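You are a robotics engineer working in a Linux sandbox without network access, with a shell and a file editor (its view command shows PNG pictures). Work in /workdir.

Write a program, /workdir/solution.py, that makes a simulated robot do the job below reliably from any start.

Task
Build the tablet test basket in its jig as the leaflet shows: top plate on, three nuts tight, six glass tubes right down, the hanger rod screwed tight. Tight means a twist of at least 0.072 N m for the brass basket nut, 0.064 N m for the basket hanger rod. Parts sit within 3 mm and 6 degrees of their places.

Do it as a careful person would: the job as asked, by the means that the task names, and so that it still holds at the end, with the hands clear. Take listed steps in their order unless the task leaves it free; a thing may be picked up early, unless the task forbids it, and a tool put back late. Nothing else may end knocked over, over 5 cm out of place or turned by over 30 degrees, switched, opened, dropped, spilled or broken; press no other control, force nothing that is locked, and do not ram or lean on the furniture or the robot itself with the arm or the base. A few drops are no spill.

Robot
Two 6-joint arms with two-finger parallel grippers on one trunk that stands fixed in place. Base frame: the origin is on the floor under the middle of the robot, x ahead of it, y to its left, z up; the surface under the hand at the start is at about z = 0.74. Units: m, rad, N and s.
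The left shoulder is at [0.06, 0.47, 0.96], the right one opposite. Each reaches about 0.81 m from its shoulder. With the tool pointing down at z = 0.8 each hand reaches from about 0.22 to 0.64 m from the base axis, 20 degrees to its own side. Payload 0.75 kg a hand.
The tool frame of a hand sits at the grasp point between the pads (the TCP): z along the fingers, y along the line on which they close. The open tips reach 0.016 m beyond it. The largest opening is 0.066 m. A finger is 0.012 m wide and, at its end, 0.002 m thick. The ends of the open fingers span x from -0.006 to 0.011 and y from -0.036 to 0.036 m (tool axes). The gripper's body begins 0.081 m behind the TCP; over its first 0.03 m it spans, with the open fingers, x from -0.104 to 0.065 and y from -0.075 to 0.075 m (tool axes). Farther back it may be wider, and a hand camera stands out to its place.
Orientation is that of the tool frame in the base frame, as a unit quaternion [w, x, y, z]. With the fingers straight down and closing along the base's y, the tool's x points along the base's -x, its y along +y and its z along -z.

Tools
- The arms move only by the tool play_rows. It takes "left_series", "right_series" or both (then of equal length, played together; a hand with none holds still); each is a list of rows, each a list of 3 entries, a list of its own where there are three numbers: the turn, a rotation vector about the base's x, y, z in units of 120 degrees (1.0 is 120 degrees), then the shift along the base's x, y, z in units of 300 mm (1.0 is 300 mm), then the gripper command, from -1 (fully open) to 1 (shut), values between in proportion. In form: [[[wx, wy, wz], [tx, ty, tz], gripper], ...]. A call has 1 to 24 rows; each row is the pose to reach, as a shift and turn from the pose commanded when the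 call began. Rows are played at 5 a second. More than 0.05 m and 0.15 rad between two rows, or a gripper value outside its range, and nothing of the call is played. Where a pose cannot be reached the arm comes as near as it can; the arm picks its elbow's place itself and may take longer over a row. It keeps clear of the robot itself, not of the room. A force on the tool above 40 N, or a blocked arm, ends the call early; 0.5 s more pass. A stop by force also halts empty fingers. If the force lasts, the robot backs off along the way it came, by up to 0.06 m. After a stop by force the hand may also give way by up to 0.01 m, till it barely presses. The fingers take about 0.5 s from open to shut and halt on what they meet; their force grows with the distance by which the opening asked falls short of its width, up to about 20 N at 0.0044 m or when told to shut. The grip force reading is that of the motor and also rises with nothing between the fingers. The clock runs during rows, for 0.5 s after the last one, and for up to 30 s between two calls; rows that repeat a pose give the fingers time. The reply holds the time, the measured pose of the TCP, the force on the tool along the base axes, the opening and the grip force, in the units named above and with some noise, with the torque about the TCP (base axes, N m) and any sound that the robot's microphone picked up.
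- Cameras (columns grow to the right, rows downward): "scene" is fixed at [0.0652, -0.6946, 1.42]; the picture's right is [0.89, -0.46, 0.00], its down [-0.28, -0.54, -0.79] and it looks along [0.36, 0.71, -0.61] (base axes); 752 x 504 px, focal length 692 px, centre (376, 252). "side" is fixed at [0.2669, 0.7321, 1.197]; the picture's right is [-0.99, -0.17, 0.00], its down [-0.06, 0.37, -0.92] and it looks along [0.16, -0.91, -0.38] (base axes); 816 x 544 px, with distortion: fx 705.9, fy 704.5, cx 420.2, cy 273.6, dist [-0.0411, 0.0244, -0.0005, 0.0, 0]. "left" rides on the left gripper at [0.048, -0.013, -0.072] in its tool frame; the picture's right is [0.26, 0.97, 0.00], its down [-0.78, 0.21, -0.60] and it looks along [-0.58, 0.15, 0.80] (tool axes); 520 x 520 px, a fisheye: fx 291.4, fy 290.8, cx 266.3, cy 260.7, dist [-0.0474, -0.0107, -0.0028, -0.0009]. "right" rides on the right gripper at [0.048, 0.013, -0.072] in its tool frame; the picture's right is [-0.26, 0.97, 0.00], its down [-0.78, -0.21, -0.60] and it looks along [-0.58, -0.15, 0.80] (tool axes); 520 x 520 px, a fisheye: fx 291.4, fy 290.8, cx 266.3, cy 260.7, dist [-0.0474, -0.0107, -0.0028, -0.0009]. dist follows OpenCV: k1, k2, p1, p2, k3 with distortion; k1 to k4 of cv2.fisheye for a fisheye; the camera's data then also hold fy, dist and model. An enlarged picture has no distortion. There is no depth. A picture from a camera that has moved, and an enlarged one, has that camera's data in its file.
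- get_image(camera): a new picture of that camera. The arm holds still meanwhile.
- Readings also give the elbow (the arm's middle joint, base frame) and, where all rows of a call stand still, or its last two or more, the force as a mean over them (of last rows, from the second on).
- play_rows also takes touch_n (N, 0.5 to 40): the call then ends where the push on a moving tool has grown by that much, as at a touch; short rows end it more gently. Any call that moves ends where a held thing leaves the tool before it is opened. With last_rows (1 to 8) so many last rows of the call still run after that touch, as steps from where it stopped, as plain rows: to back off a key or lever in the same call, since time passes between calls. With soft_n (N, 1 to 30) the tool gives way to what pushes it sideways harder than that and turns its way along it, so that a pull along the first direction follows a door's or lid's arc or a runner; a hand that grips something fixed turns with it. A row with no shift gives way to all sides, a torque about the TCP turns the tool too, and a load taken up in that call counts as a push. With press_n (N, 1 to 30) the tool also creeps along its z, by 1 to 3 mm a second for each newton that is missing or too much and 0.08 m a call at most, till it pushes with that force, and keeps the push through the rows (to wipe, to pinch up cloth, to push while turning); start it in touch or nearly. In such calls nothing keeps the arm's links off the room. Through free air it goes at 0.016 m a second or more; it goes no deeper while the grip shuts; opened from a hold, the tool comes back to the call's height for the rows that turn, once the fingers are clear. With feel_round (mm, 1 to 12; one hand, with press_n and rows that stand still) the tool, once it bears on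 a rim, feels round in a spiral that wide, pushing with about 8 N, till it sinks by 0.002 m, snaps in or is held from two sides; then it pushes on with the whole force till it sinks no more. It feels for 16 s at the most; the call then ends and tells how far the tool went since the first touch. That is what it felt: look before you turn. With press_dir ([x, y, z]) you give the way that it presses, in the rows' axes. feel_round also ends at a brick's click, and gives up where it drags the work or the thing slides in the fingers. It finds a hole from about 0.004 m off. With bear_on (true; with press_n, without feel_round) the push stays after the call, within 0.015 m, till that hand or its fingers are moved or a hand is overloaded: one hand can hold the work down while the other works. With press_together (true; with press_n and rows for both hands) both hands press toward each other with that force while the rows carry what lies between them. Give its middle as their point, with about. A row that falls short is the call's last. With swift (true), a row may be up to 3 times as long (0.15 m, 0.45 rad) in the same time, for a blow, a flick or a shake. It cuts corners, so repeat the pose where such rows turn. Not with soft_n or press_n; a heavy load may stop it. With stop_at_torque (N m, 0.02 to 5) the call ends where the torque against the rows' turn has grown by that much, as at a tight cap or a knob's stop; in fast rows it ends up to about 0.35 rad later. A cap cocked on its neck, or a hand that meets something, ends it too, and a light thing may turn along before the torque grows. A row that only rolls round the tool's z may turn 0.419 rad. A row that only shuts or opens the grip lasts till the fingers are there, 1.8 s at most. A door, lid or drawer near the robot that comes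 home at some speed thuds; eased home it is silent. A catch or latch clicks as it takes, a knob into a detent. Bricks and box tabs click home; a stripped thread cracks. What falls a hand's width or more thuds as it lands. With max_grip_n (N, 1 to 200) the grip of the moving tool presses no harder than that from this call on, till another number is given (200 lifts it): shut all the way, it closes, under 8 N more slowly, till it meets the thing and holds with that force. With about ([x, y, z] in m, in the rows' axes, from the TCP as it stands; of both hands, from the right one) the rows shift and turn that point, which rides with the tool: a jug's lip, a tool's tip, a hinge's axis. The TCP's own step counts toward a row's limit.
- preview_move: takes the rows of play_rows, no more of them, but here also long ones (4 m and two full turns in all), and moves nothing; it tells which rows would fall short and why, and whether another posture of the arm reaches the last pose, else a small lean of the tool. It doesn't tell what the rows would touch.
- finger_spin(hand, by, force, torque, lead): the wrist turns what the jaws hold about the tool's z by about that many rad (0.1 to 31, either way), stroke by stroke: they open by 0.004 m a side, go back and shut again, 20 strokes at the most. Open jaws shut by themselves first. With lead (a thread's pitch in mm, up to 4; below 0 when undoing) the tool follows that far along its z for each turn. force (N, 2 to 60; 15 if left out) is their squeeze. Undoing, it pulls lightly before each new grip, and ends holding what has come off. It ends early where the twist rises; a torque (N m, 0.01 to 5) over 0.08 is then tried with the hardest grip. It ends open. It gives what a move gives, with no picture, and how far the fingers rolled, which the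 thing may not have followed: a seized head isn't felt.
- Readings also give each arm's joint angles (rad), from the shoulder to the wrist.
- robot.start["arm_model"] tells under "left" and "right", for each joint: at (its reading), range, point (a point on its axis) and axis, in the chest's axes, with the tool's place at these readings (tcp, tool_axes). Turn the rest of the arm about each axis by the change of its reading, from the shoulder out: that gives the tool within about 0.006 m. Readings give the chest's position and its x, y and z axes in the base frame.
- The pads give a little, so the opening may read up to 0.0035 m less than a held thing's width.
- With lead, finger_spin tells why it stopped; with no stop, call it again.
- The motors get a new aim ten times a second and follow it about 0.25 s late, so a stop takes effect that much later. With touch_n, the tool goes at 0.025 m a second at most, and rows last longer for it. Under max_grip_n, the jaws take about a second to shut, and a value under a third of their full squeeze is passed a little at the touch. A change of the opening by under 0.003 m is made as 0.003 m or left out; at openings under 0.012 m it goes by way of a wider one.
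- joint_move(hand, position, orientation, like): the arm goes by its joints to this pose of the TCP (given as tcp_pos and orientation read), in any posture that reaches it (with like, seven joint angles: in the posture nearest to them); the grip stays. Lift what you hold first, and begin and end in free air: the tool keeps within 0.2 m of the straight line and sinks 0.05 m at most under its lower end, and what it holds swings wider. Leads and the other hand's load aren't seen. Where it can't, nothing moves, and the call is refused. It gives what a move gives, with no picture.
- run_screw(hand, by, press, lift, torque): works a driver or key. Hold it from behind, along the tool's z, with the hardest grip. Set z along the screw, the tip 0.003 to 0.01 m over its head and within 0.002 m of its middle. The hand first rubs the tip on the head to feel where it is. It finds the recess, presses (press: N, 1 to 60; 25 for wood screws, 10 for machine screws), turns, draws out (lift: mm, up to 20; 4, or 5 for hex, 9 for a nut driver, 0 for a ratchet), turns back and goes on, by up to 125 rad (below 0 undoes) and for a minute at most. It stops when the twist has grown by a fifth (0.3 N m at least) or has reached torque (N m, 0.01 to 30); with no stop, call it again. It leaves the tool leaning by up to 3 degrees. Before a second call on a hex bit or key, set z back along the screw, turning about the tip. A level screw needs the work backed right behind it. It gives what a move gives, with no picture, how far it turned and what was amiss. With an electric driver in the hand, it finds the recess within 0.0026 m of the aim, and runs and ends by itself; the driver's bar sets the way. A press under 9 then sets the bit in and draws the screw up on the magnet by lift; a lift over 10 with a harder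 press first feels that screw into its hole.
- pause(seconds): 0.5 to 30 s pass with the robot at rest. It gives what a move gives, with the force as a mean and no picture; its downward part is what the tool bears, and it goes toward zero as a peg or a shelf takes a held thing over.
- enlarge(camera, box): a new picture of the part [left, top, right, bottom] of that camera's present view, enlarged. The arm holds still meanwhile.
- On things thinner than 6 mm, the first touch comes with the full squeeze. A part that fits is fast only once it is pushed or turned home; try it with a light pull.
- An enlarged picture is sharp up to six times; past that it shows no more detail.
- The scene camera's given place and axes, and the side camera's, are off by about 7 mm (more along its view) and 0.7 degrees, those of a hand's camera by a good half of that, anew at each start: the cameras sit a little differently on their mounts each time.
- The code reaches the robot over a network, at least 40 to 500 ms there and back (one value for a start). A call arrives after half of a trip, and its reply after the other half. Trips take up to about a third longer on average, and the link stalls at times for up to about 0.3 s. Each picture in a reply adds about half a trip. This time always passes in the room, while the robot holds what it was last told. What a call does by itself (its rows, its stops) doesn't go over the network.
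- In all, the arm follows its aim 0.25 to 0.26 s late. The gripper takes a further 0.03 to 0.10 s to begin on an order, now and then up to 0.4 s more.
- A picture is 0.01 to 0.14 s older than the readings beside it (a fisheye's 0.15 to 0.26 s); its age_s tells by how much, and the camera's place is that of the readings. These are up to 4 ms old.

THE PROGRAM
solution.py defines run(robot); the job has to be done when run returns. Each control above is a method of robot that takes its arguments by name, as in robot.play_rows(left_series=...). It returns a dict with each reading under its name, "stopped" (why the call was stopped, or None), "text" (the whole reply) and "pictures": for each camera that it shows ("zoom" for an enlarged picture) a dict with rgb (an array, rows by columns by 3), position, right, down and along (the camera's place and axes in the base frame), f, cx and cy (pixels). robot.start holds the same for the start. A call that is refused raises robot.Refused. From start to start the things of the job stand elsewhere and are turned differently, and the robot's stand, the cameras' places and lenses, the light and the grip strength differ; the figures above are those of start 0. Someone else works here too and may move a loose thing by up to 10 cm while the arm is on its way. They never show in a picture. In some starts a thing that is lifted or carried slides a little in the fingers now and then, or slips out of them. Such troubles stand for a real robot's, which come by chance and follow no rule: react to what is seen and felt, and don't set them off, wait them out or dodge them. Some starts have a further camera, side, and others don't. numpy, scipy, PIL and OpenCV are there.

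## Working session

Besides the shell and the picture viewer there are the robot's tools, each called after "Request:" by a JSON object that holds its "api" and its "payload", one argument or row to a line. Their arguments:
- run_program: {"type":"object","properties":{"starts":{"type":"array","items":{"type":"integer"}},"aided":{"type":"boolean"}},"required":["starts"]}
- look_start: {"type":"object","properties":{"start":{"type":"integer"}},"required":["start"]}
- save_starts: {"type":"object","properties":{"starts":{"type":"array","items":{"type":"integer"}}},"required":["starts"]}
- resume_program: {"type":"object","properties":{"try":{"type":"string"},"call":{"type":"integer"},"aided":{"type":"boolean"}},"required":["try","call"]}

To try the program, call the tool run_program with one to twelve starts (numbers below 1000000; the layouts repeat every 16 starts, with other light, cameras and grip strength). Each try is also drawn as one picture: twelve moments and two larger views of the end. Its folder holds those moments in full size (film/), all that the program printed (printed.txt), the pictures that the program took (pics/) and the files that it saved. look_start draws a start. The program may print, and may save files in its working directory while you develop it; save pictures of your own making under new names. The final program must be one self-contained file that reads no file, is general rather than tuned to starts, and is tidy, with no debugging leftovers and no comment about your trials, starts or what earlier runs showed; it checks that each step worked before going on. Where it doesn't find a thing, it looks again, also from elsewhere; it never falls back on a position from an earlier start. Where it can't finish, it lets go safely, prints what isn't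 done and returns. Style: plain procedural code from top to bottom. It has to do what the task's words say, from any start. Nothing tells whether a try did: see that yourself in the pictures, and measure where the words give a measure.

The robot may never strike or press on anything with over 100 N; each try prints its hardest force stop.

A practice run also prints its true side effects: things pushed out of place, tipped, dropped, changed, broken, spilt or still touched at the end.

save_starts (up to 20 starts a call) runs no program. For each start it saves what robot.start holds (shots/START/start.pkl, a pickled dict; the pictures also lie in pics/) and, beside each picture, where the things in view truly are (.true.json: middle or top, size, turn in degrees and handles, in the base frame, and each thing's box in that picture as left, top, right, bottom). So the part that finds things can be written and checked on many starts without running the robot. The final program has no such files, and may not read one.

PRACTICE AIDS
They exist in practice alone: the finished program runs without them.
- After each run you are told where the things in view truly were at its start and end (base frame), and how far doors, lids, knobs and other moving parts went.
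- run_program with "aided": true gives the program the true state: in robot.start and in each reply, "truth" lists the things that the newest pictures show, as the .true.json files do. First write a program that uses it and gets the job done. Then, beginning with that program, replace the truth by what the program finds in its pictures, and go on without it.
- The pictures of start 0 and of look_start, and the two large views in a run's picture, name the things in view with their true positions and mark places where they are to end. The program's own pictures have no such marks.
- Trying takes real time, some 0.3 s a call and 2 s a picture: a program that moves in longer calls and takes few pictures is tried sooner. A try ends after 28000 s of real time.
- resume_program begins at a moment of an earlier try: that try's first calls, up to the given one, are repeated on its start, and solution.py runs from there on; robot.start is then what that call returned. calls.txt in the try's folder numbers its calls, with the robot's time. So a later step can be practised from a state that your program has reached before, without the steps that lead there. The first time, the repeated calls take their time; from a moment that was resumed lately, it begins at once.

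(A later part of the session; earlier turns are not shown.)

```bash
cd /workdir; ls; wc -l src/* dev/*; cat src/a_head.py src/b_arm.py
```

```text
dev
pics
runs
shots
solution.py
src
start0
     141 src/a_head.py
     116 src/b_arm.py
     289 src/c_see.py
     154 src/d_room.py
     176 src/e_find.py
     232 src/f_plan.py
   10720 dev/a.png
      13 dev/an1.py
      24 dev/an2.py
       7 dev/an3.py
       8 dev/an4.py
      21 dev/an5.py
      18 dev/an6.py
   11701 dev/b.png
       5 dev/build.py
   11834 dev/c.png
       9 dev/common.py
   10662 dev/d.png
      41 dev/e1.py
      38 dev/e2.py
      62 dev/ex1.py
      59 dev/ex2.py
      63 dev/ex3.py
      37 dev/f1.py
      18 dev/f2.py
      30 dev/f3.py
   50829 dev/fin.pkl
      28 dev/fr.py
      13 dev/g1.py
      38 dev/g2.py
      42 dev/g3.py
      22 dev/k0.py
      21 dev/kin.py
      29 dev/lib.py
    9731 dev/m.png
   15097 dev/m12.png
    5051 dev/m2.png
   16437 dev/m5.png
   14447 dev/m7.png
      13 dev/mont.py
      20 dev/o1.py
       5 dev/o2.py
      14 dev/o3.py
      18 dev/o4.py
      15 dev/o5.py
      14 dev/o6.py
       9 dev/o7.py
      29 dev/p1.py
    2710 dev/poses.pkl
    9669 dev/scenes0.png
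    8872 dev/scenes1.png
    9039 dev/scenes2.png
    8211 dev/scenes3.png
      71 dev/t.py
      19 dev/t1.py
      41 dev/v0.py
      68 dev/v1.py
      54 dev/wrap.py
      38 dev/x0.py
      28 dev/x1.py
  197220 total
"""Build the tablet test basket in its jig: top plate, three nuts, six tubes, hanger rod.

Poses are 4 x 4 matrices in metres. The "room" frame is level, with the table at TABLE.
Both arms are calibrated against the jig with their own cameras, and every part is found
again right before it is taken and measured in the fingers before it is set down.
"""
import cv2
import numpy as np
from scipy.optimize import least_squares
from scipy.spatial.transform import Rotation

cv2.setNumThreads(1)

# ---------------------------------------------------------------- the robot

HANDS = ("left", "right")
SIDE = {"left": 1.0, "right": -1.0}
UPPER_ARM = np.array([0.05955, 0.0, 0.3])
FOREARM = 0.3
HAND_LENGTH = 0.19974
JOINT_LOW = np.array([-3.0, -1.75, 0.5, -2.9, 0.25, -2.95])
JOINT_HIGH = np.array([3.0, 1.17, 3.0, 2.9, 2.15, 2.95])
TIP = 0.016
FULL_OPENING = 0.066
UP = np.array([0.0, 0.0, 1.0])

# ---------------------------------------------------------------- the parts
# Each part has its origin in the middle of its foot and z along its axis; the jig's origin is in its top face.

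TABLE = 0.74
JIG_HALF, JIG_TOP = 0.062, 0.016
FLOOR, SHOULDER, STUD_TOP = 0.0032, 0.062, 0.0745
POSTS = [0.041 * np.array([np.cos(a), np.sin(a)]) for a in np.radians([0, 120, 240])]
SOCKETS = [0.0285 * np.array([np.cos(a), np.sin(a)]) for a in np.radians([30, 90, 150, 210, 270, 330])]
PLATE_TOP, BOSS_TOP, BOSS_STUD_TOP = 0.0065, 0.0183, 0.024
NUT_TOP = 0.013
TUBE_RADIUS, TUBE_TOP, RIM = 0.012, 0.0775, 0.0008
KNOB_FOOT, ROD_TOP = 0.074, 0.090


# ---------------------------------------------------------------- geometry

def rot(vector):
    return cv2.Rodrigues(np.asarray(vector, float))[0]


def rot_y(angle):
    c, s = np.cos(angle), np.sin(angle)
    return np.array([[c, 0, s], [0, 1, 0], [-s, 0, c]])


def rot_z(angle):
    c, s = np.cos(angle), np.sin(angle)
    return np.array([[c, -s, 0], [s, c, 0], [0, 0, 1]])


def rotvec(matrix):
    return Rotation.from_matrix(matrix[:3, :3]).as_rotvec()


def pose(turn=None, place=(0, 0, 0)):
    result = np.eye(4)
    result[:3, 3] = place
    if turn is not None:
        result[:3, :3] = turn
    return result


def shift(x=0.0, y=0.0, z=0.0):
    return pose(None, (x, y, z))


def nudge(six):
    return pose(rot(six[:3]), six[3:6])


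def inverse(frame):
    return pose(frame[:3, :3].T, -frame[:3, :3].T @ frame[:3, 3])


def apply(frame, points):
    return np.asarray(points) @ frame[:3, :3].T + frame[:3, 3]


def length(vector):
    return float(np.linalg.norm(vector))


def unit(vector):
    return vector / (np.linalg.norm(vector, axis=-1, keepdims=True) + 1e-12)


def heading(vector):
    return float(np.arctan2(vector[1], vector[0]))


def wrap(angle, period=2 * np.pi):
    return (angle + period / 2) % period - period / 2


def swing(a, b):
    """The smallest rotation that takes direction a to direction b."""
    axis = np.cross(unit(a), unit(b))
    return rot(unit(axis) * np.arctan2(length(axis), unit(a) @ unit(b)))


def aim(yaw, tilt=0.0):
    """Fingers down, then leaning by tilt so that they point toward yaw, away from the camera."""
    return rot_z(yaw) @ rot_y(-tilt) @ np.diag([-1.0, 1.0, -1.0])


def between(a, b, share):
    turn = rot(rotvec(b[:3, :3] @ a[:3, :3].T) * share)
    return pose(turn @ a[:3, :3], a[:3, 3] + (b[:3, 3] - a[:3, 3]) * share)


# ---------------------------------------------------------------- kinematics

def shoulder(hand):
    return np.array([0.06, 0.47 * SIDE[hand], 0.96])


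def forward(hand, q):
    turn = rot_z(q[0]) @ rot_y(q[1])
    elbow = shoulder(hand) + turn @ UPPER_ARM
    turn = turn @ rot_y(q[2])
    wrist = elbow + FOREARM * turn[:, 2]
    turn = turn @ rot_z(q[3]) @ rot_y(q[4]) @ rot_z(q[5])
    return pose(turn, wrist + HAND_LENGTH * turn[:, 2])


def backward(hand, tool):
    """Joint angles with the elbow up; a pose beyond reach gives the straight arm."""
    wrist = tool[:3, 3] - HAND_LENGTH * tool[:3, 2] - shoulder(hand)
    upper, crook = length(UPPER_ARM), np.arctan2(UPPER_ARM[0], UPPER_ARM[2])
    bend = np.arccos(np.clip((wrist @ wrist - upper ** 2 - FOREARM ** 2) / (2 * upper * FOREARM), -1, 1))
    lean = np.arctan2(length(wrist[:2]), wrist[2]) - np.arctan2(FOREARM * np.sin(bend), upper + FOREARM * np.cos(bend))
    rest = (rot_z(heading(wrist)) @ rot_y(lean + bend)).T @ tool[:3, :3]
    return np.array([heading(wrist), lean - crook, bend + crook, np.arctan2(rest[1, 2], rest[0, 2]),
                     np.arccos(np.clip(rest[2, 2], -1, 1)), np.arctan2(rest[2, 1], -rest[2, 0])])



def located(arm, q=None):
    """Where the tool truly is in the room when the joints read q."""
    q = arm["q"] if q is None else q
    return shift(*arm["error"][6:9]) @ forward(arm["hand"], q + arm["error"][:6]) @ nudge(arm["error"][9:])


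def joints_for(arm, tool):
    return backward(arm["hand"], shift(*-arm["error"][6:9]) @ tool @ inverse(nudge(arm["error"][9:]))) - arm["error"][:6]


def within_reach(q):
    return bool((q > JOINT_LOW).all() and (q < JOINT_HIGH).all())


def lag(q, way):
    """How far the soft joints trail their command, from weight and from friction against their way."""
    forearm = rot_y(q[1] + q[2])
    tool = forearm @ rot_z(q[3]) @ rot_y(q[4])
    out = FOREARM * forearm[0, 2] + 0.07 * tool[0, 2]
    load = 1.6 * (rot_y(q[1]) @ UPPER_ARM)[0] + out
    pull = np.array([-tool[1, 2], tool[0, 2], 0.0])
    sag = np.array([0, 7.5 + 27 * load, 26 * out, 12 * pull @ forearm[:, 2], 16 * pull @ tool[:, 1], 0])
    drag = np.array([2.7, 3.5 + 27 * load, 9, 2.3, 2.5, 3.2])
    return (sag - way * drag) / 1000


# ---------------------------------------------------------------- moving

def new_arm(robot, hand):
    picture = robot.start["pictures"][hand]
    arm = {"robot": robot, "hand": hand, "error": np.zeros(15), "way": np.zeros(6), "grip": -1.0, "fixes": [], "held": None,
           "lens": (picture["f"], np.array([picture["cx"], picture["cy"]]), np.array(picture["rgb"].shape[1::-1]))}
    take_reading(arm, robot.start)
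    arm["mount"] = inverse(located(arm)) @ camera_pose(picture)
    return arm


def take_reading(arm, reply):
    hand = arm["hand"]
    turn = Rotation.from_quat(np.roll(reply[hand + "_orientation"], -1)).as_matrix()
    arm["q"] = backward(hand, pose(turn, reply[hand + "_tcp_pos"]))
    arm["width"] = reply[hand + "_width"]
    arm["force"] = np.array(reply[hand + "_wrist_force"])
    arm["torque"] = np.array(reply[hand + "_torque"])


def jump(arm, q):
    """Go by the joints to q. Afterwards the commanded pose is known again."""
    arm["command"] = q - lag(q, 0)
    tool = forward(arm["hand"], arm["command"])
    turn = np.roll(Rotation.from_matrix(tool[:3, :3]).as_quat(), 1)
    take_reading(arm, arm["robot"].joint_move(hand=arm["hand"], position=tool[:3, 3].tolist(), orientation=turn.tolist()))


def play(arm, steps, **options):
    """Play (joint command, grip) steps as rows. False if the robot stopped early."""
    hand, rows, last = arm["hand"], [], arm["command"]
    for command, grip in steps:
        a, b = forward(hand, last), forward(hand, command)
        count = int(max(length(b[:3, 3] - a[:3, 3]) / 0.04, length(rotvec(b @ inverse(a))) / 0.13)) + 1
        rows += [(last + (command - last) * (i + 1) / count, grip) for i in range(count)]
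        last = command
    for first in range(0, len(rows), 24):
        origin, series = forward(hand, arm["command"]), []
        for command, grip in rows[first:first + 24]:
            tool = forward(hand, command)
            series.append([(rotvec(tool @ inverse(origin)) / np.radians(120)).tolist(),
                           ((tool[:3, 3] - origin[:3, 3]) / 0.3).tolist(), float(grip)])
        reply = arm["robot"].play_rows(**{hand + "_series": series}, **options)
        take_reading(arm, reply)
        arm["command"], arm["grip"] = command, grip
        if reply["stopped"] or "out of reach" in reply["text"]:
            jump(arm, arm["q"])
            return False
    return True


def commands_for(arm, path, start):
    """Joint commands that lead the soft joints from start along the path."""
    commands, moved = [], np.zeros(6, bool)
    for q in path:
        moving = np.abs(q - start) > 0.0007
        arm["way"] = np.where(moving, np.sign(q - start), arm["way"])
        start, moved = np.where(moving, q, start), moved | moving
        commands.append(np.where(moved, q - lag(q, arm["way"]), arm["command"]))
    return commands


def follow(arm, path, grip=None, hold=1, **options):
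    commands = commands_for(arm, path, arm["q"])
    grip = arm["grip"] if grip is None else grip
    return play(arm, [(command, grip) for command in commands + commands[-1:] * hold], **options)


def straight(arm, start, goal, step):
    count = int(max(length(goal[:3, 3] - start[:3, 3]) / step, length(rotvec(goal @ inverse(start))) / 0.1)) + 1
    return [joints_for(arm, between(start, goal, (i + 1) / count)) for i in range(count)]


def by_joints(start, goal):
    count = int(np.abs((goal - start) * [1.6, 1.6, 1.2, 1, 1, 1]).max() / 0.11) + 1
    return [start + (goal - start) * (i + 1) / count for i in range(count)]


def glide(arm, goal, step=0.006, **options):
    return follow(arm, straight(arm, located(arm), goal, step), **options)


def grip_for(opening):
    return float(np.clip(1 - 2 * opening / FULL_OPENING, -1, 1))


def set_fingers(arm, opening, **options):
    return play(arm, [(arm["command"], grip_for(opening))] * 2, **options)
```

```bash
cd /workdir; cat src/c_see.py src/d_room.py
```

```text
# ---------------------------------------------------------------- pictures

def camera_pose(picture):
    u, _, v = np.linalg.svd(np.array([picture["right"], picture["down"], picture["along"]]).T)
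    return pose(u @ v, picture["position"])


def pixels(view, points):
    local = apply(inverse(view["camera"]), points)
    return local[..., :2] * (view["focal"] / np.maximum(local[..., 2:], 1e-4)) + view["centre"]


def sample(image, spots):
    return cv2.remap(image, np.clip(spots, -9, 9999).astype(np.float32), None, cv2.INTER_LINEAR)


def clear_of_fingers(view, mount, size, margin=0.001):
    """A mask of the picture without its border and without the fingers."""
    mask = np.pad(np.ones(np.array(size) - 8, np.uint8), 4)
    for side in (1, -1):
        corners = [(x, side * (view["width"] / 2 + y), TIP + margin - back) for back in (0, 0.075)
                   for x in (-0.0014 - margin - 0.355 * back, 0.0084 + margin + 0.25 * back)
                   for y in (0.06 * back - margin, 0.002 + margin + 0.55 * back)]
        spots = pixels({**view, "camera": mount}, np.array(corners)).clip(-20000, 20000)
        cv2.fillConvexPoly(mask, cv2.convexHull(spots.astype(np.int32)), 0)
    return mask


def snap(arm, box):
    """An enlarged picture of the hand's camera, with the posture it was taken in."""
    picture = arm["robot"].enlarge(camera=arm["hand"], box=[int(side) for side in box])["pictures"]["zoom"]
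    view = {"image": cv2.GaussianBlur(np.sqrt(picture["rgb"].astype(np.float32) / 255), (0, 0), 0.7),
            "focal": picture["f"], "centre": np.array([picture["cx"], picture["cy"]]) - 0.5,
            "camera": located(arm) @ arm["mount"], "q": arm["q"], "width": arm["width"], "slopes": {}}
    return {**view, "clear": clear_of_fingers(view, arm["mount"], picture["rgb"].shape[:2])}


def look_at(arm, centre, radius):
    """A picture that just holds the ball round centre."""
    focal, middle, size = arm["lens"]
    local = apply(inverse(located(arm) @ arm["mount"]), centre)
    angle = np.arctan2(length(local[:2]), local[2])
    half = np.clip(focal * radius / length(local), 45, 150)
    middle = np.clip(middle + focal * angle * (1 - 0.05 * angle ** 2) * unit(local[:2]), half + 30, size - half - 30)
    return snap(arm, [*(middle - half), *(middle + half)])


def in_sight(view, points):
    return sample(view["clear"], pixels(view, points)[None])[0] > 0


# ---------------------------------------------------------------- outlines
# An outline is an array of edge points: place, tangent, and the way to the brighter side (zero if unknown).

def circle(eye, radius, z, centre=(0, 0), count=24, arc=(0, 180), bright=0):
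    """arc is in degrees from the side that faces the eye; bright is 1 outside and -1 inside."""
    half = np.radians(arc[0] + (np.arange(count // 2) + 0.5) / (count // 2) * (arc[1] - arc[0]))
    angles = heading(eye[:2] - centre) + np.r_[half, -half]
    out = np.stack([np.cos(angles), np.sin(angles), 0 * angles], 1)
    return np.stack([[*centre, z] + radius * out, out[:, [1, 0, 2]] * [-1, 1, 0], bright * out], 1)


def segment(start, end, count, bright=(0, 0, 0)):
    start, end = np.array(start, float), np.array(end, float)
    places = start + (np.arange(count)[:, None] + 0.5) / count * (end - start)
    return np.stack([places, 0 * places + unit(end - start), 0 * places + bright], 1)


def flanks(eye, radius, low, high, centre=(0, 0), count=8, bright=0):
    """The two sides of a cylinder as the eye sees them."""
    spread = np.arccos(min(radius / (length(eye[:2] - centre) + 1e-9), 1))
    lines = []
    for angle in heading(eye[:2] - centre) + np.array([spread, -spread]):
        out = np.array([np.cos(angle), np.sin(angle), 0])
        lines.append(segment([*centre, low] + radius * out, [*centre, high] + radius * out, count, bright * out))
    return np.vstack(lines)


def finger_edges(eye, width):
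    lines = []
    for side in (1, -1):
        y = side * width / 2
        lines.append(segment((0.0084, y + side * 0.002, TIP), (0.01449, y + side * 0.01505, TIP - 0.03), 14))
        if side * eye[1] < width / 2 - 0.002:
            lines.append(segment((-0.0014, y, TIP), (-0.0227, y + side * 0.00588, TIP - 0.06), 20))
            lines.append(segment((0.0006, y, TIP), (0.0064, y, TIP), 5))
    return np.vstack(lines)


def jig_edges(eye):
    lines = [circle(eye, 0.0489, 0.010, count=60, arc=(70, 180), bright=1), circle(eye, 0.0489, 0.003, count=36, arc=(0, 75), bright=1)]
    for quarter in range(4):
        out, along = rot_z(quarter * np.pi / 2)[:, :2].T * JIG_HALF
        lines.append(segment(out - along, out + along, 24, -unit(out)))
        if eye @ unit(out) > JIG_HALF + 0.01:
            for end in (1, -1):
                lines.append(segment(out + end * along - JIG_TOP * UP, out + 0.3 * end * along - JIG_TOP * UP, 8))
    for post in POSTS:
        lines += [flanks(eye, 0.0045, 0.010, SHOULDER, post, 12), circle(eye, 0.0045, SHOULDER, post, 12),
                  flanks(eye, 0.00185, SHOULDER + 0.003, STUD_TOP - 0.001, post, 6)]
    for socket in SOCKETS:
        lines += [circle(eye, 0.01375, 0.010, socket, 20), circle(eye, 0.013, FLOOR, socket, 8, (120, 180))]
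    return np.vstack(lines)


def plate_edges(eye):
    lines = [circle(eye, 0.049, PLATE_TOP, count=50, arc=(70, 180), bright=1), circle(eye, 0.049, 0, count=36, arc=(0, 80), bright=1),
             circle(eye, 0.007, BOSS_TOP, count=20, bright=-1)]
    for socket in SOCKETS:
        lines += [circle(eye, 0.0136, PLATE_TOP, socket, 24), circle(eye, 0.013, 0, socket, 12, (110, 180))]
    return np.vstack(lines + [circle(eye, 0.0033, PLATE_TOP, post, 12) for post in POSTS])


def nut_edges(eye):
    top = eye[2] > 0.0065
    return np.vstack([circle(eye, 0.0076, NUT_TOP, count=40), flanks(eye, 0.0076, 0.004, NUT_TOP - 0.001),
                      circle(eye, 0.0076, 0.003, count=40), circle(eye, 0.0064, 0, count=30),
                      circle(eye, 0.00225, NUT_TOP if top else 0, count=16, bright=1)])


def rod_edges(eye):
    return np.vstack([circle(eye, 0.0109, ROD_TOP, count=40), circle(eye, 0.0109, KNOB_FOOT, count=40),
                      flanks(eye, 0.0109, KNOB_FOOT + 0.001, ROD_TOP - 0.001), flanks(eye, 0.004, 0.015, KNOB_FOOT, count=20)])


def tube_edges(eye):
    """Both faces of the wall, and both borders of the two white rims."""
    lines = [flanks(eye, radius, 0.004, TUBE_TOP - 0.004, count=12) for radius in (TUBE_RADIUS, TUBE_RADIUS - 2 * RIM)]
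    for z in (RIM, TUBE_TOP - RIM):
        places, tangents, out = np.moveaxis(circle(eye, TUBE_RADIUS - RIM, z, bright=1), 1, 0)
        across = unit(np.cross(tangents, eye - places))
        half = RIM * (abs((across * out).sum(1)) + abs(across[:, 2]))[:, None]
        lines += [np.stack([places + side * half * across, tangents, -side * across], 1) for side in (1, -1)]
    return np.vstack(lines)


EDGES = {"jig": jig_edges, "plate": plate_edges, "nut": nut_edges, "rod": rod_edges, "tube": tube_edges}

# The opaque cylinders of each kind: centre, radius, bottom, top, centres of tube holes.
DRUMS = {"jig": [((0, 0), 0.0489, 0, 0.010, SOCKETS)] + [(post, 0.0045, 0.010, SHOULDER, ()) for post in POSTS],
         "plate": [((0, 0), 0.049, 0, PLATE_TOP, SOCKETS), ((0, 0), 0.007, PLATE_TOP, BOSS_TOP, ())],
         "nut": [((0, 0), 0.0076, 0.003, NUT_TOP, ()), ((0, 0), 0.0064, 0, 0.003, ())],
         "rod": [((0, 0), 0.0109, KNOB_FOOT, ROD_TOP, ()), ((0, 0), 0.004, 0, KNOB_FOOT, ())],
         "tube": []}


def hidden(thing, eye, points, margin=0.0002):
    to_thing = inverse(thing["pose"])
    points = apply(to_thing, points)
    rays = apply(to_thing, eye) - points + 1e-9
    result = np.zeros(len(points), bool)
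    for centre, radius, bottom, top, holes in DRUMS[thing["kind"]]:
        ends = np.sort((np.array([[bottom + margin], [top - margin]]) - points[:, 2]) / rays[:, 2], 0).clip(0, 1)
        flat = points[:, :2] - centre
        nearest = np.clip(-(flat * rays[:, :2]).sum(1) / (rays[:, :2] ** 2).sum(1), *ends)
        hit = (ends[0] < ends[1]) & (((flat + nearest[:, None] * rays[:, :2]) ** 2).sum(1) < (radius - margin) ** 2)
        for hole in holes:
            hit &= (((flat + ends[..., None] * rays[:, :2] - hole) ** 2).sum(2) > 0.0139 ** 2).any(0)
        result |= hit
    return result


def carried(frame, edges):
    return edges @ frame[:3, :3].T + np.outer([1, 0, 0], frame[:3, 3])


def moved(things, move):
    return [{**thing, "pose": move @ thing["pose"]} for thing in things]


def outline(view, things, others=()):
    """The edges of the things that the view should show."""
    eye = view["camera"][:3, 3]
    edges = np.vstack([carried(thing["pose"], EDGES[thing["kind"]](apply(inverse(thing["pose"]), eye))) for thing in things])
    edges = edges[in_sight(view, edges[:, 0])]
    for thing in [*things, *others]:
        edges = edges[~hidden(thing, eye, edges[:, 0])]
    return edges


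# ---------------------------------------------------------------- matching outlines to pictures

def edge_pixels(view, edges):
    """Pixel, unit normal toward the brighter side, and whether that side is known."""
    spots = pixels(view, edges[:, 0])
    normals = unit(pixels(view, edges[:, 0] + 1e-4 * edges[:, 1]) - spots)[:, ::-1] * [1, -1]
    lean = ((pixels(view, edges[:, 0] + 1e-4 * edges[:, 2]) - spots) * normals).sum(1)
    return spots, np.where(lean[:, None] < 0, -normals, normals), np.abs(lean) > 1e-4


def doubled(normals):
    return np.stack([normals[:, 0] ** 2 - normals[:, 1] ** 2, 2 * normals[:, 0] * normals[:, 1]], 1)


def nearest_edges(view, spots, normals, signed, reach):
    """Offset along each normal to the best edge in the picture, and its contrast if it runs the right way."""
    offsets = np.arange(-np.ceil(reach) - 1, np.ceil(reach) + 1.01, 0.5)
    lines = spots[:, None] + offsets[:, None] * normals[:, None]
    aside = (normals[:, ::-1] * [1, -1])[:, None]
    profile = sum(sample(view["image"], lines + k * aside) for k in (-1.2, 0, 1.2)) / 3
    change = profile[:, 2:] - profile[:, :-2]
    contrast = np.linalg.norm(change, axis=2) * ~(signed[:, None] & (change.sum(2) < 0))
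    before, here, after = contrast[:, :-2], contrast[:, 1:-1], contrast[:, 2:]
    merit = np.sqrt(here) * ((here >= before) & (here > after)) * np.exp(-(offsets[2:-2] / reach) ** 2)
    best = np.arange(len(spots)), merit.argmax(1)
    bend = np.minimum(before[best] - 2 * here[best] + after[best], -1e-9)
    gap = offsets[2:-2][best[1]] + np.clip(0.25 * (before[best] - after[best]) / bend, -0.5, 0.5)
    slopes = unit(sample(slope_field(view, 0.5), (spots + gap[:, None] * normals)[None])[0])
    return gap, here[best] * (merit[best] > 0) * ((slopes * doubled(normals)).sum(1) > 0.75)


def fit(views, shape, pivot, spread, reach):
    """The rigid move that lays shape(view, move) on the pictures' edges, and the share of edges that match.

    spread is how far the move may turn about and shift along the axes of the pivot; reach is the first search range.
    """
    six, spread = np.zeros(6), np.array(spread, float) + 1e-7
    for share in (1, 0.7, 0.45, 0.28, 0.15, 0, 0):
        now = pivot @ nudge(six)
        rows, gaps, weights = [np.zeros((0, 6))], [[]], [[]]
        widest = 2.0
        for view in views:
            edges = shape(view, now @ inverse(pivot))
            if len(edges) < 8:
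                continue
            spots, normals, signed = edge_pixels(view, edges)
            slopes = np.stack([((pixels(view, edges[:, 0] + 1e-5 * axis) - spots) * normals).sum(1) / 1e-5 for axis in pivot[:3, :3].T], 1)
            width = max(share * reach * np.median(np.linalg.norm(slopes, axis=1)), 2.0)
            gap, contrast = nearest_edges(view, spots, normals, signed, width)
            levers = (edges[:, 0] - now[:3, 3]) @ pivot[:3, :3]
            rows.append(np.hstack([np.cross(levers, slopes), slopes]) * spread)
            gaps.append(gap)
            weights.append(np.clip((contrast - 0.008) / 0.04, 0, 1))
            widest = max(widest, width)
        rows, gaps, weights = np.vstack(rows), np.concatenate(gaps), np.concatenate(weights)
        step = np.zeros(6)
        for turn in range(6):
            scale = max(widest * 0.6 * 0.7 ** turn, 0.6)
            trust = weights / (1 + ((gaps - rows @ step) / scale) ** 2) ** 2 / (4 * scale ** 2)
            step = np.linalg.solve(rows.T @ (trust[:, None] * rows) + np.eye(6), rows.T @ (trust * gaps) - six / spread)
        six = six + step * spread
    matched = (np.abs(gaps - rows @ step) < 0.9) * np.minimum(3 * weights, 1)
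    return pivot @ nudge(six) @ inverse(pivot), matched.sum() / max(len(matched), 30)


def slope_field(view, blur):
    """Direction of the picture's edges as a doubled angle, at full length from a modest contrast on."""
    blur = max(round(blur * 2) / 2, 0.5)
    if blur not in view["slopes"]:
        view["slopes"][blur] = doubled_slopes(cv2.GaussianBlur(view["image"], (0, 0), blur), 0.05 / (1 + blur))
    return view["slopes"][blur]


def doubled_slopes(image, full):
    across, down = cv2.Sobel(image, -1, 1, 0, scale=1 / 8), cv2.Sobel(image, -1, 0, 1, scale=1 / 8)
    field = np.dstack([(across * across - down * down).sum(2), (2 * across * down).sum(2)])
    power = np.linalg.norm(field, axis=2, keepdims=True)
    return field / (power + full ** 2)


def scan(views, things, others, turns, span, step, pivot=None):
    """The best move among the turns about the pivot, each with all shifts within span along its x and y."""
    pivot, best = pose(None, things[0]["pose"][:3, 3]) if pivot is None else pivot, (-np.inf, None)
    ticks = np.arange(-round(span / step), round(span / step) + 1) * step
    shifts = np.stack(np.meshgrid(ticks, ticks), -1).reshape(-1, 2) @ pivot[:3, :2].T
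    for turn in turns:
        move = pivot @ turn @ inverse(pivot)
        total, count = np.zeros(len(shifts)), 0
        for view in views:
            edges = outline(view, moved(things, move), others)
            edges = edges[::len(edges) // 150 + 1]
            if len(edges) < 8:
                continue
            wanted = doubled(edge_pixels(view, edges)[1])
            blur = 0.45 * step * view["focal"] / length(edges[:, 0].mean(0) - view["camera"][:3, 3])
            total += np.einsum("spk,pk->s", sample(slope_field(view, blur), pixels(view, shifts[:, None] + edges[:, 0])), wanted)
            count += len(edges)
        total /= max(count, 30)
        if total.max() > best[0]:
            best = (total.max(), shift(*shifts[total.argmax()]) @ move)
    return best[1]


def match(views, things, others, spread, reach, pivot=None):
    """Fit things as one body. Returns its move and the share of its edges that match."""
    pivot = things[0]["pose"] if pivot is None else pivot
    return fit(views, lambda view, move: outline(view, moved(things, move), others), pivot, spread, reach)


# ---------------------------------------------------------------- calibration

ERROR_SPREAD = np.r_[[0.05] * 6, 0.03, 0.03, 0.01, [0.005] * 3, [0.001] * 3]
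LOOKOUTS = [(0.27, 0.16), (0.27, -0.02), (0.27, 0.32), (0.40, 0.10)]


def resting_place(arm):
    return pose(aim(0), (0.30, 0.42 * SIDE[arm["hand"]], 1.03))


def go_high(arm, tool):
    """Move through the free air above everything on the table."""
    q = joints_for(arm, tool)
    return within_reach(q) and follow(arm, by_joints(arm["q"], q), hold=2)


def measure_mount(arm):
    """Find the camera's place on the hand from the outlines of the fingers."""
    views = []
    for opening in (0.030, 0.048, FULL_OPENING):
        set_fingers(arm, opening)
        views.append({**snap(arm, [130, 110, 400, 380]), "camera": arm["mount"]})
    eye, best = arm["mount"][:3, 3], (0, None)
    for first in (shift(), shift(0.004), shift(-0.004), shift(y=0.004), shift(y=-0.004)):
        for reach, turn in ((0.005, 0.003), (0.001, 0.01)):
            move, share = fit(views, lambda view, move: carried(move @ first, finger_edges(eye, view["width"])),
                              pose(None, eye), [turn] * 3 + [0.005] * 3, reach)
            first = move @ first
        if share > best[0]:
            best = (share, first)
        if share > 0.8:
            break
    if best[0] > 0.5:
        arm["mount"] = inverse(best[1]) @ arm["mount"]
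    return best[0] > 0.5


def calibrate(job, arm):
    """Fit the arm's errors to all camera poses that the jig has given."""
    def misfit(scaled):
        trial, rows = {**arm, "error": scaled * ERROR_SPREAD}, [scaled]
        for q, jig_in_camera in arm["fixes"]:
            off = inverse(job["basket"][0]["pose"]) @ located(trial, q) @ arm["mount"] @ jig_in_camera
            rows += [apply(off, 0.04 * UP) / 0.0005 - 80 * UP, cv2.Rodrigues(off[:3, :3])[0].ravel() / 0.003]
        return np.concatenate(rows)
    arm["error"] = least_squares(misfit, arm["error"] / ERROR_SPREAD, loss="soft_l1", f_scale=2, max_nfev=12).x * ERROR_SPREAD


def laid_flat(view, image, z, low, step, size):
    """An image of the view laid on the level plane at height z, in cells of one step from low on."""
    lens = np.array([[view["focal"], 0, view["centre"][0]], [0, view["focal"], view["centre"][1]], [0, 0, 1]])
    plane = np.array([[step, 0, low[0]], [0, step, low[1]], [0, 0, z], [0, 0, 1]])
    warp = lens @ inverse(view["camera"])[:3] @ plane
    flat = cv2.warpPerspective(image, warp, size, flags=cv2.INTER_LINEAR | cv2.WARP_INVERSE_MAP)
    flat[np.add.outer(warp[2, 1] * np.arange(size[1]), warp[2, 0] * np.arange(size[0])) < 0.02 - warp[2, 2]] = 0
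    return flat


def peaks(score, apart, floor, most):
    tops = np.argwhere((score >= cv2.dilate(score, np.ones((2 * apart + 1,) * 2))) & (score > floor))
    return sorted(map(tuple, tops), key=lambda top: -score[top])[:most]


def jig_guesses(view):
    """Poses of light squares with a dark disc in them."""
    low, step, usual = np.array([0.2, -0.4]), 0.004, np.median(view["image"].min(2))
    grey = laid_flat(view, (view["image"].min(2) - usual) * view["clear"], TABLE + JIG_TOP, low, step, (140, 210))
    x, y = np.meshgrid(*[np.arange(-24, 25) * step] * 2)
    yaws, scores = np.radians(np.arange(-45, 45, 10)), []
    for yaw in yaws:
        square = np.maximum(abs(x * np.cos(yaw) + y * np.sin(yaw)), abs(y * np.cos(yaw) - x * np.sin(yaw)))
        zones = [(np.hypot(x, y) > 0.055) & (square < 0.058), np.hypot(x, y) < 0.045, (square > 0.068) & (square < 0.082)]
        light, disc, around = [cv2.filter2D(grey, -1, zone / zone.sum()) for zone in zones]
        scores.append(np.minimum(light - disc, light - around))
    return [pose(rot_z(yaws[np.argmax(scores, 0)[top]]), [*(low + step * np.array(top[::-1])), TABLE + JIG_TOP])
            for top in peaks(np.max(scores, 0), 10, 0.03, 3)]


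def match_basket(view, basket, others, doubt):
    """The move that lays the basket on the picture when the camera's place is in doubt by that much."""
    move = np.eye(4)
    if doubt > 0.002:
        tries = [shift(z=z * doubt) @ pose(rot_z(yaw * doubt)) for z in (-1, -0.5, 0, 0.5, 1) for yaw in (-5, -2.5, 0, 2.5, 5)]
        move = scan([view], basket, others, tries if doubt > 0.008 else [np.eye(4)], doubt, max(doubt / 8, 0.001))
        move = match([view], moved(basket, move), others, [3 * doubt] * 3 + [doubt] * 3, 0.004)[0] @ move
    better, share = match([view], moved(basket, move), others, [0.01] * 3 + [0.003] * 3, 0.0015)
    return better @ move, share


def add_fix(job, arm, view, seen):
    arm["fixes"].append((view["q"], inverse(view["camera"]) @ seen))
    calibrate(job, arm)


def find_jig(job, arm):
    """Look for the jig with an arm that is not yet calibrated."""
    for x, y in LOOKOUTS:
        place = np.array([x, y * SIDE[arm["hand"]], 0.99])
        if not go_high(arm, pose(aim(-0.5 * SIDE[arm["hand"]], 0.4), place)):
            continue
        arm["measured"] = arm.get("measured") or measure_mount(arm)
        for guess in jig_guesses(snap(arm, [110, 60, 410, 360])) if arm["measured"] else []:
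            view = look_at(arm, guess[:3, 3] + 0.02 * UP, 0.12)
            jigs = [{"kind": "jig", "pose": guess @ pose(rot_z(quarter * np.pi / 2))} for quarter in range(4)]
            fits = [(*match_basket(view, [jig], [], 0.02), jig["pose"]) for jig in jigs]
            move, share, start = max(fits, key=lambda result: result[1])
            if share > 0.55:
                seen = move @ start
                if not job["basket"]:
                    job["basket"].append({"kind": "jig", "pose": pose(rot_z(heading(seen[:, 0])), [*seen[:2, 3], TABLE + JIG_TOP])})
                add_fix(job, arm, view, seen)
                return True
    return False


def sight_jig(job, arm, doubt):
    """Take the jig from where the hand is, and improve the calibration with it."""
    view = look_at(arm, job["basket"][0]["pose"][:3, 3] + 0.02 * UP, 0.095 + doubt)
    move, share = match_basket(view, [job["basket"][0]], [], doubt)
    if share > 0.55:
        add_fix(job, arm, view, move @ job["basket"][0]["pose"])
    return share > 0.55


def facing_jig(job, arm, turn, distance, height, slant):
    """A tool pose turned about the jig from the shoulder's side, with the jig slant ahead of the fingers."""
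    centre = job["basket"][0]["pose"][:3, 3]
    yaw = heading(centre - shoulder(arm["hand"])) + turn * SIDE[arm["hand"]]
    for back in np.arange(distance, 0.4, 0.02):
        tilt = np.clip(np.arctan2(back + 0.06, height + 0.05) - slant, 0, 0.8)
        tool = pose(aim(yaw, tilt), centre + rot_z(yaw) @ [-back, 0, height])
        if within_reach(joints_for(arm, tool)):
            break
    return tool


def calibrate_arm(job, arm):
    if not find_jig(job, arm):
        return False
    for turn, distance, height, slant in ((0, 0.12, 0.2, 0.1), (0.7, 0.12, 0.17, 0.5), (0.9, 0.06, 0.17, 0.0),
                                          (0, 0.02, 0.15, 0.5), (-0.5, 0.04, 0.16, -0.1), (-0.2, 0.16, 0.15, 0.2)):
        if go_high(arm, facing_jig(job, arm, turn, distance, height, slant)):
            sight_jig(job, arm, 0.016 if len(arm["fixes"]) < 4 else 0.006)
    return len(arm["fixes"]) >= 4


def anchor_room(job, arm):
    """Lay the room's axes on this arm's base."""
    pivot = pose(None, shoulder(arm["hand"]))
    back = pivot @ pose(rot_z(-arm["error"][0])) @ inverse(pivot) @ shift(*-arm["error"][6:8])
    job["basket"][0]["pose"] = back @ job["basket"][0]["pose"]
    arm["error"][[0, 6, 7]] = 0
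```

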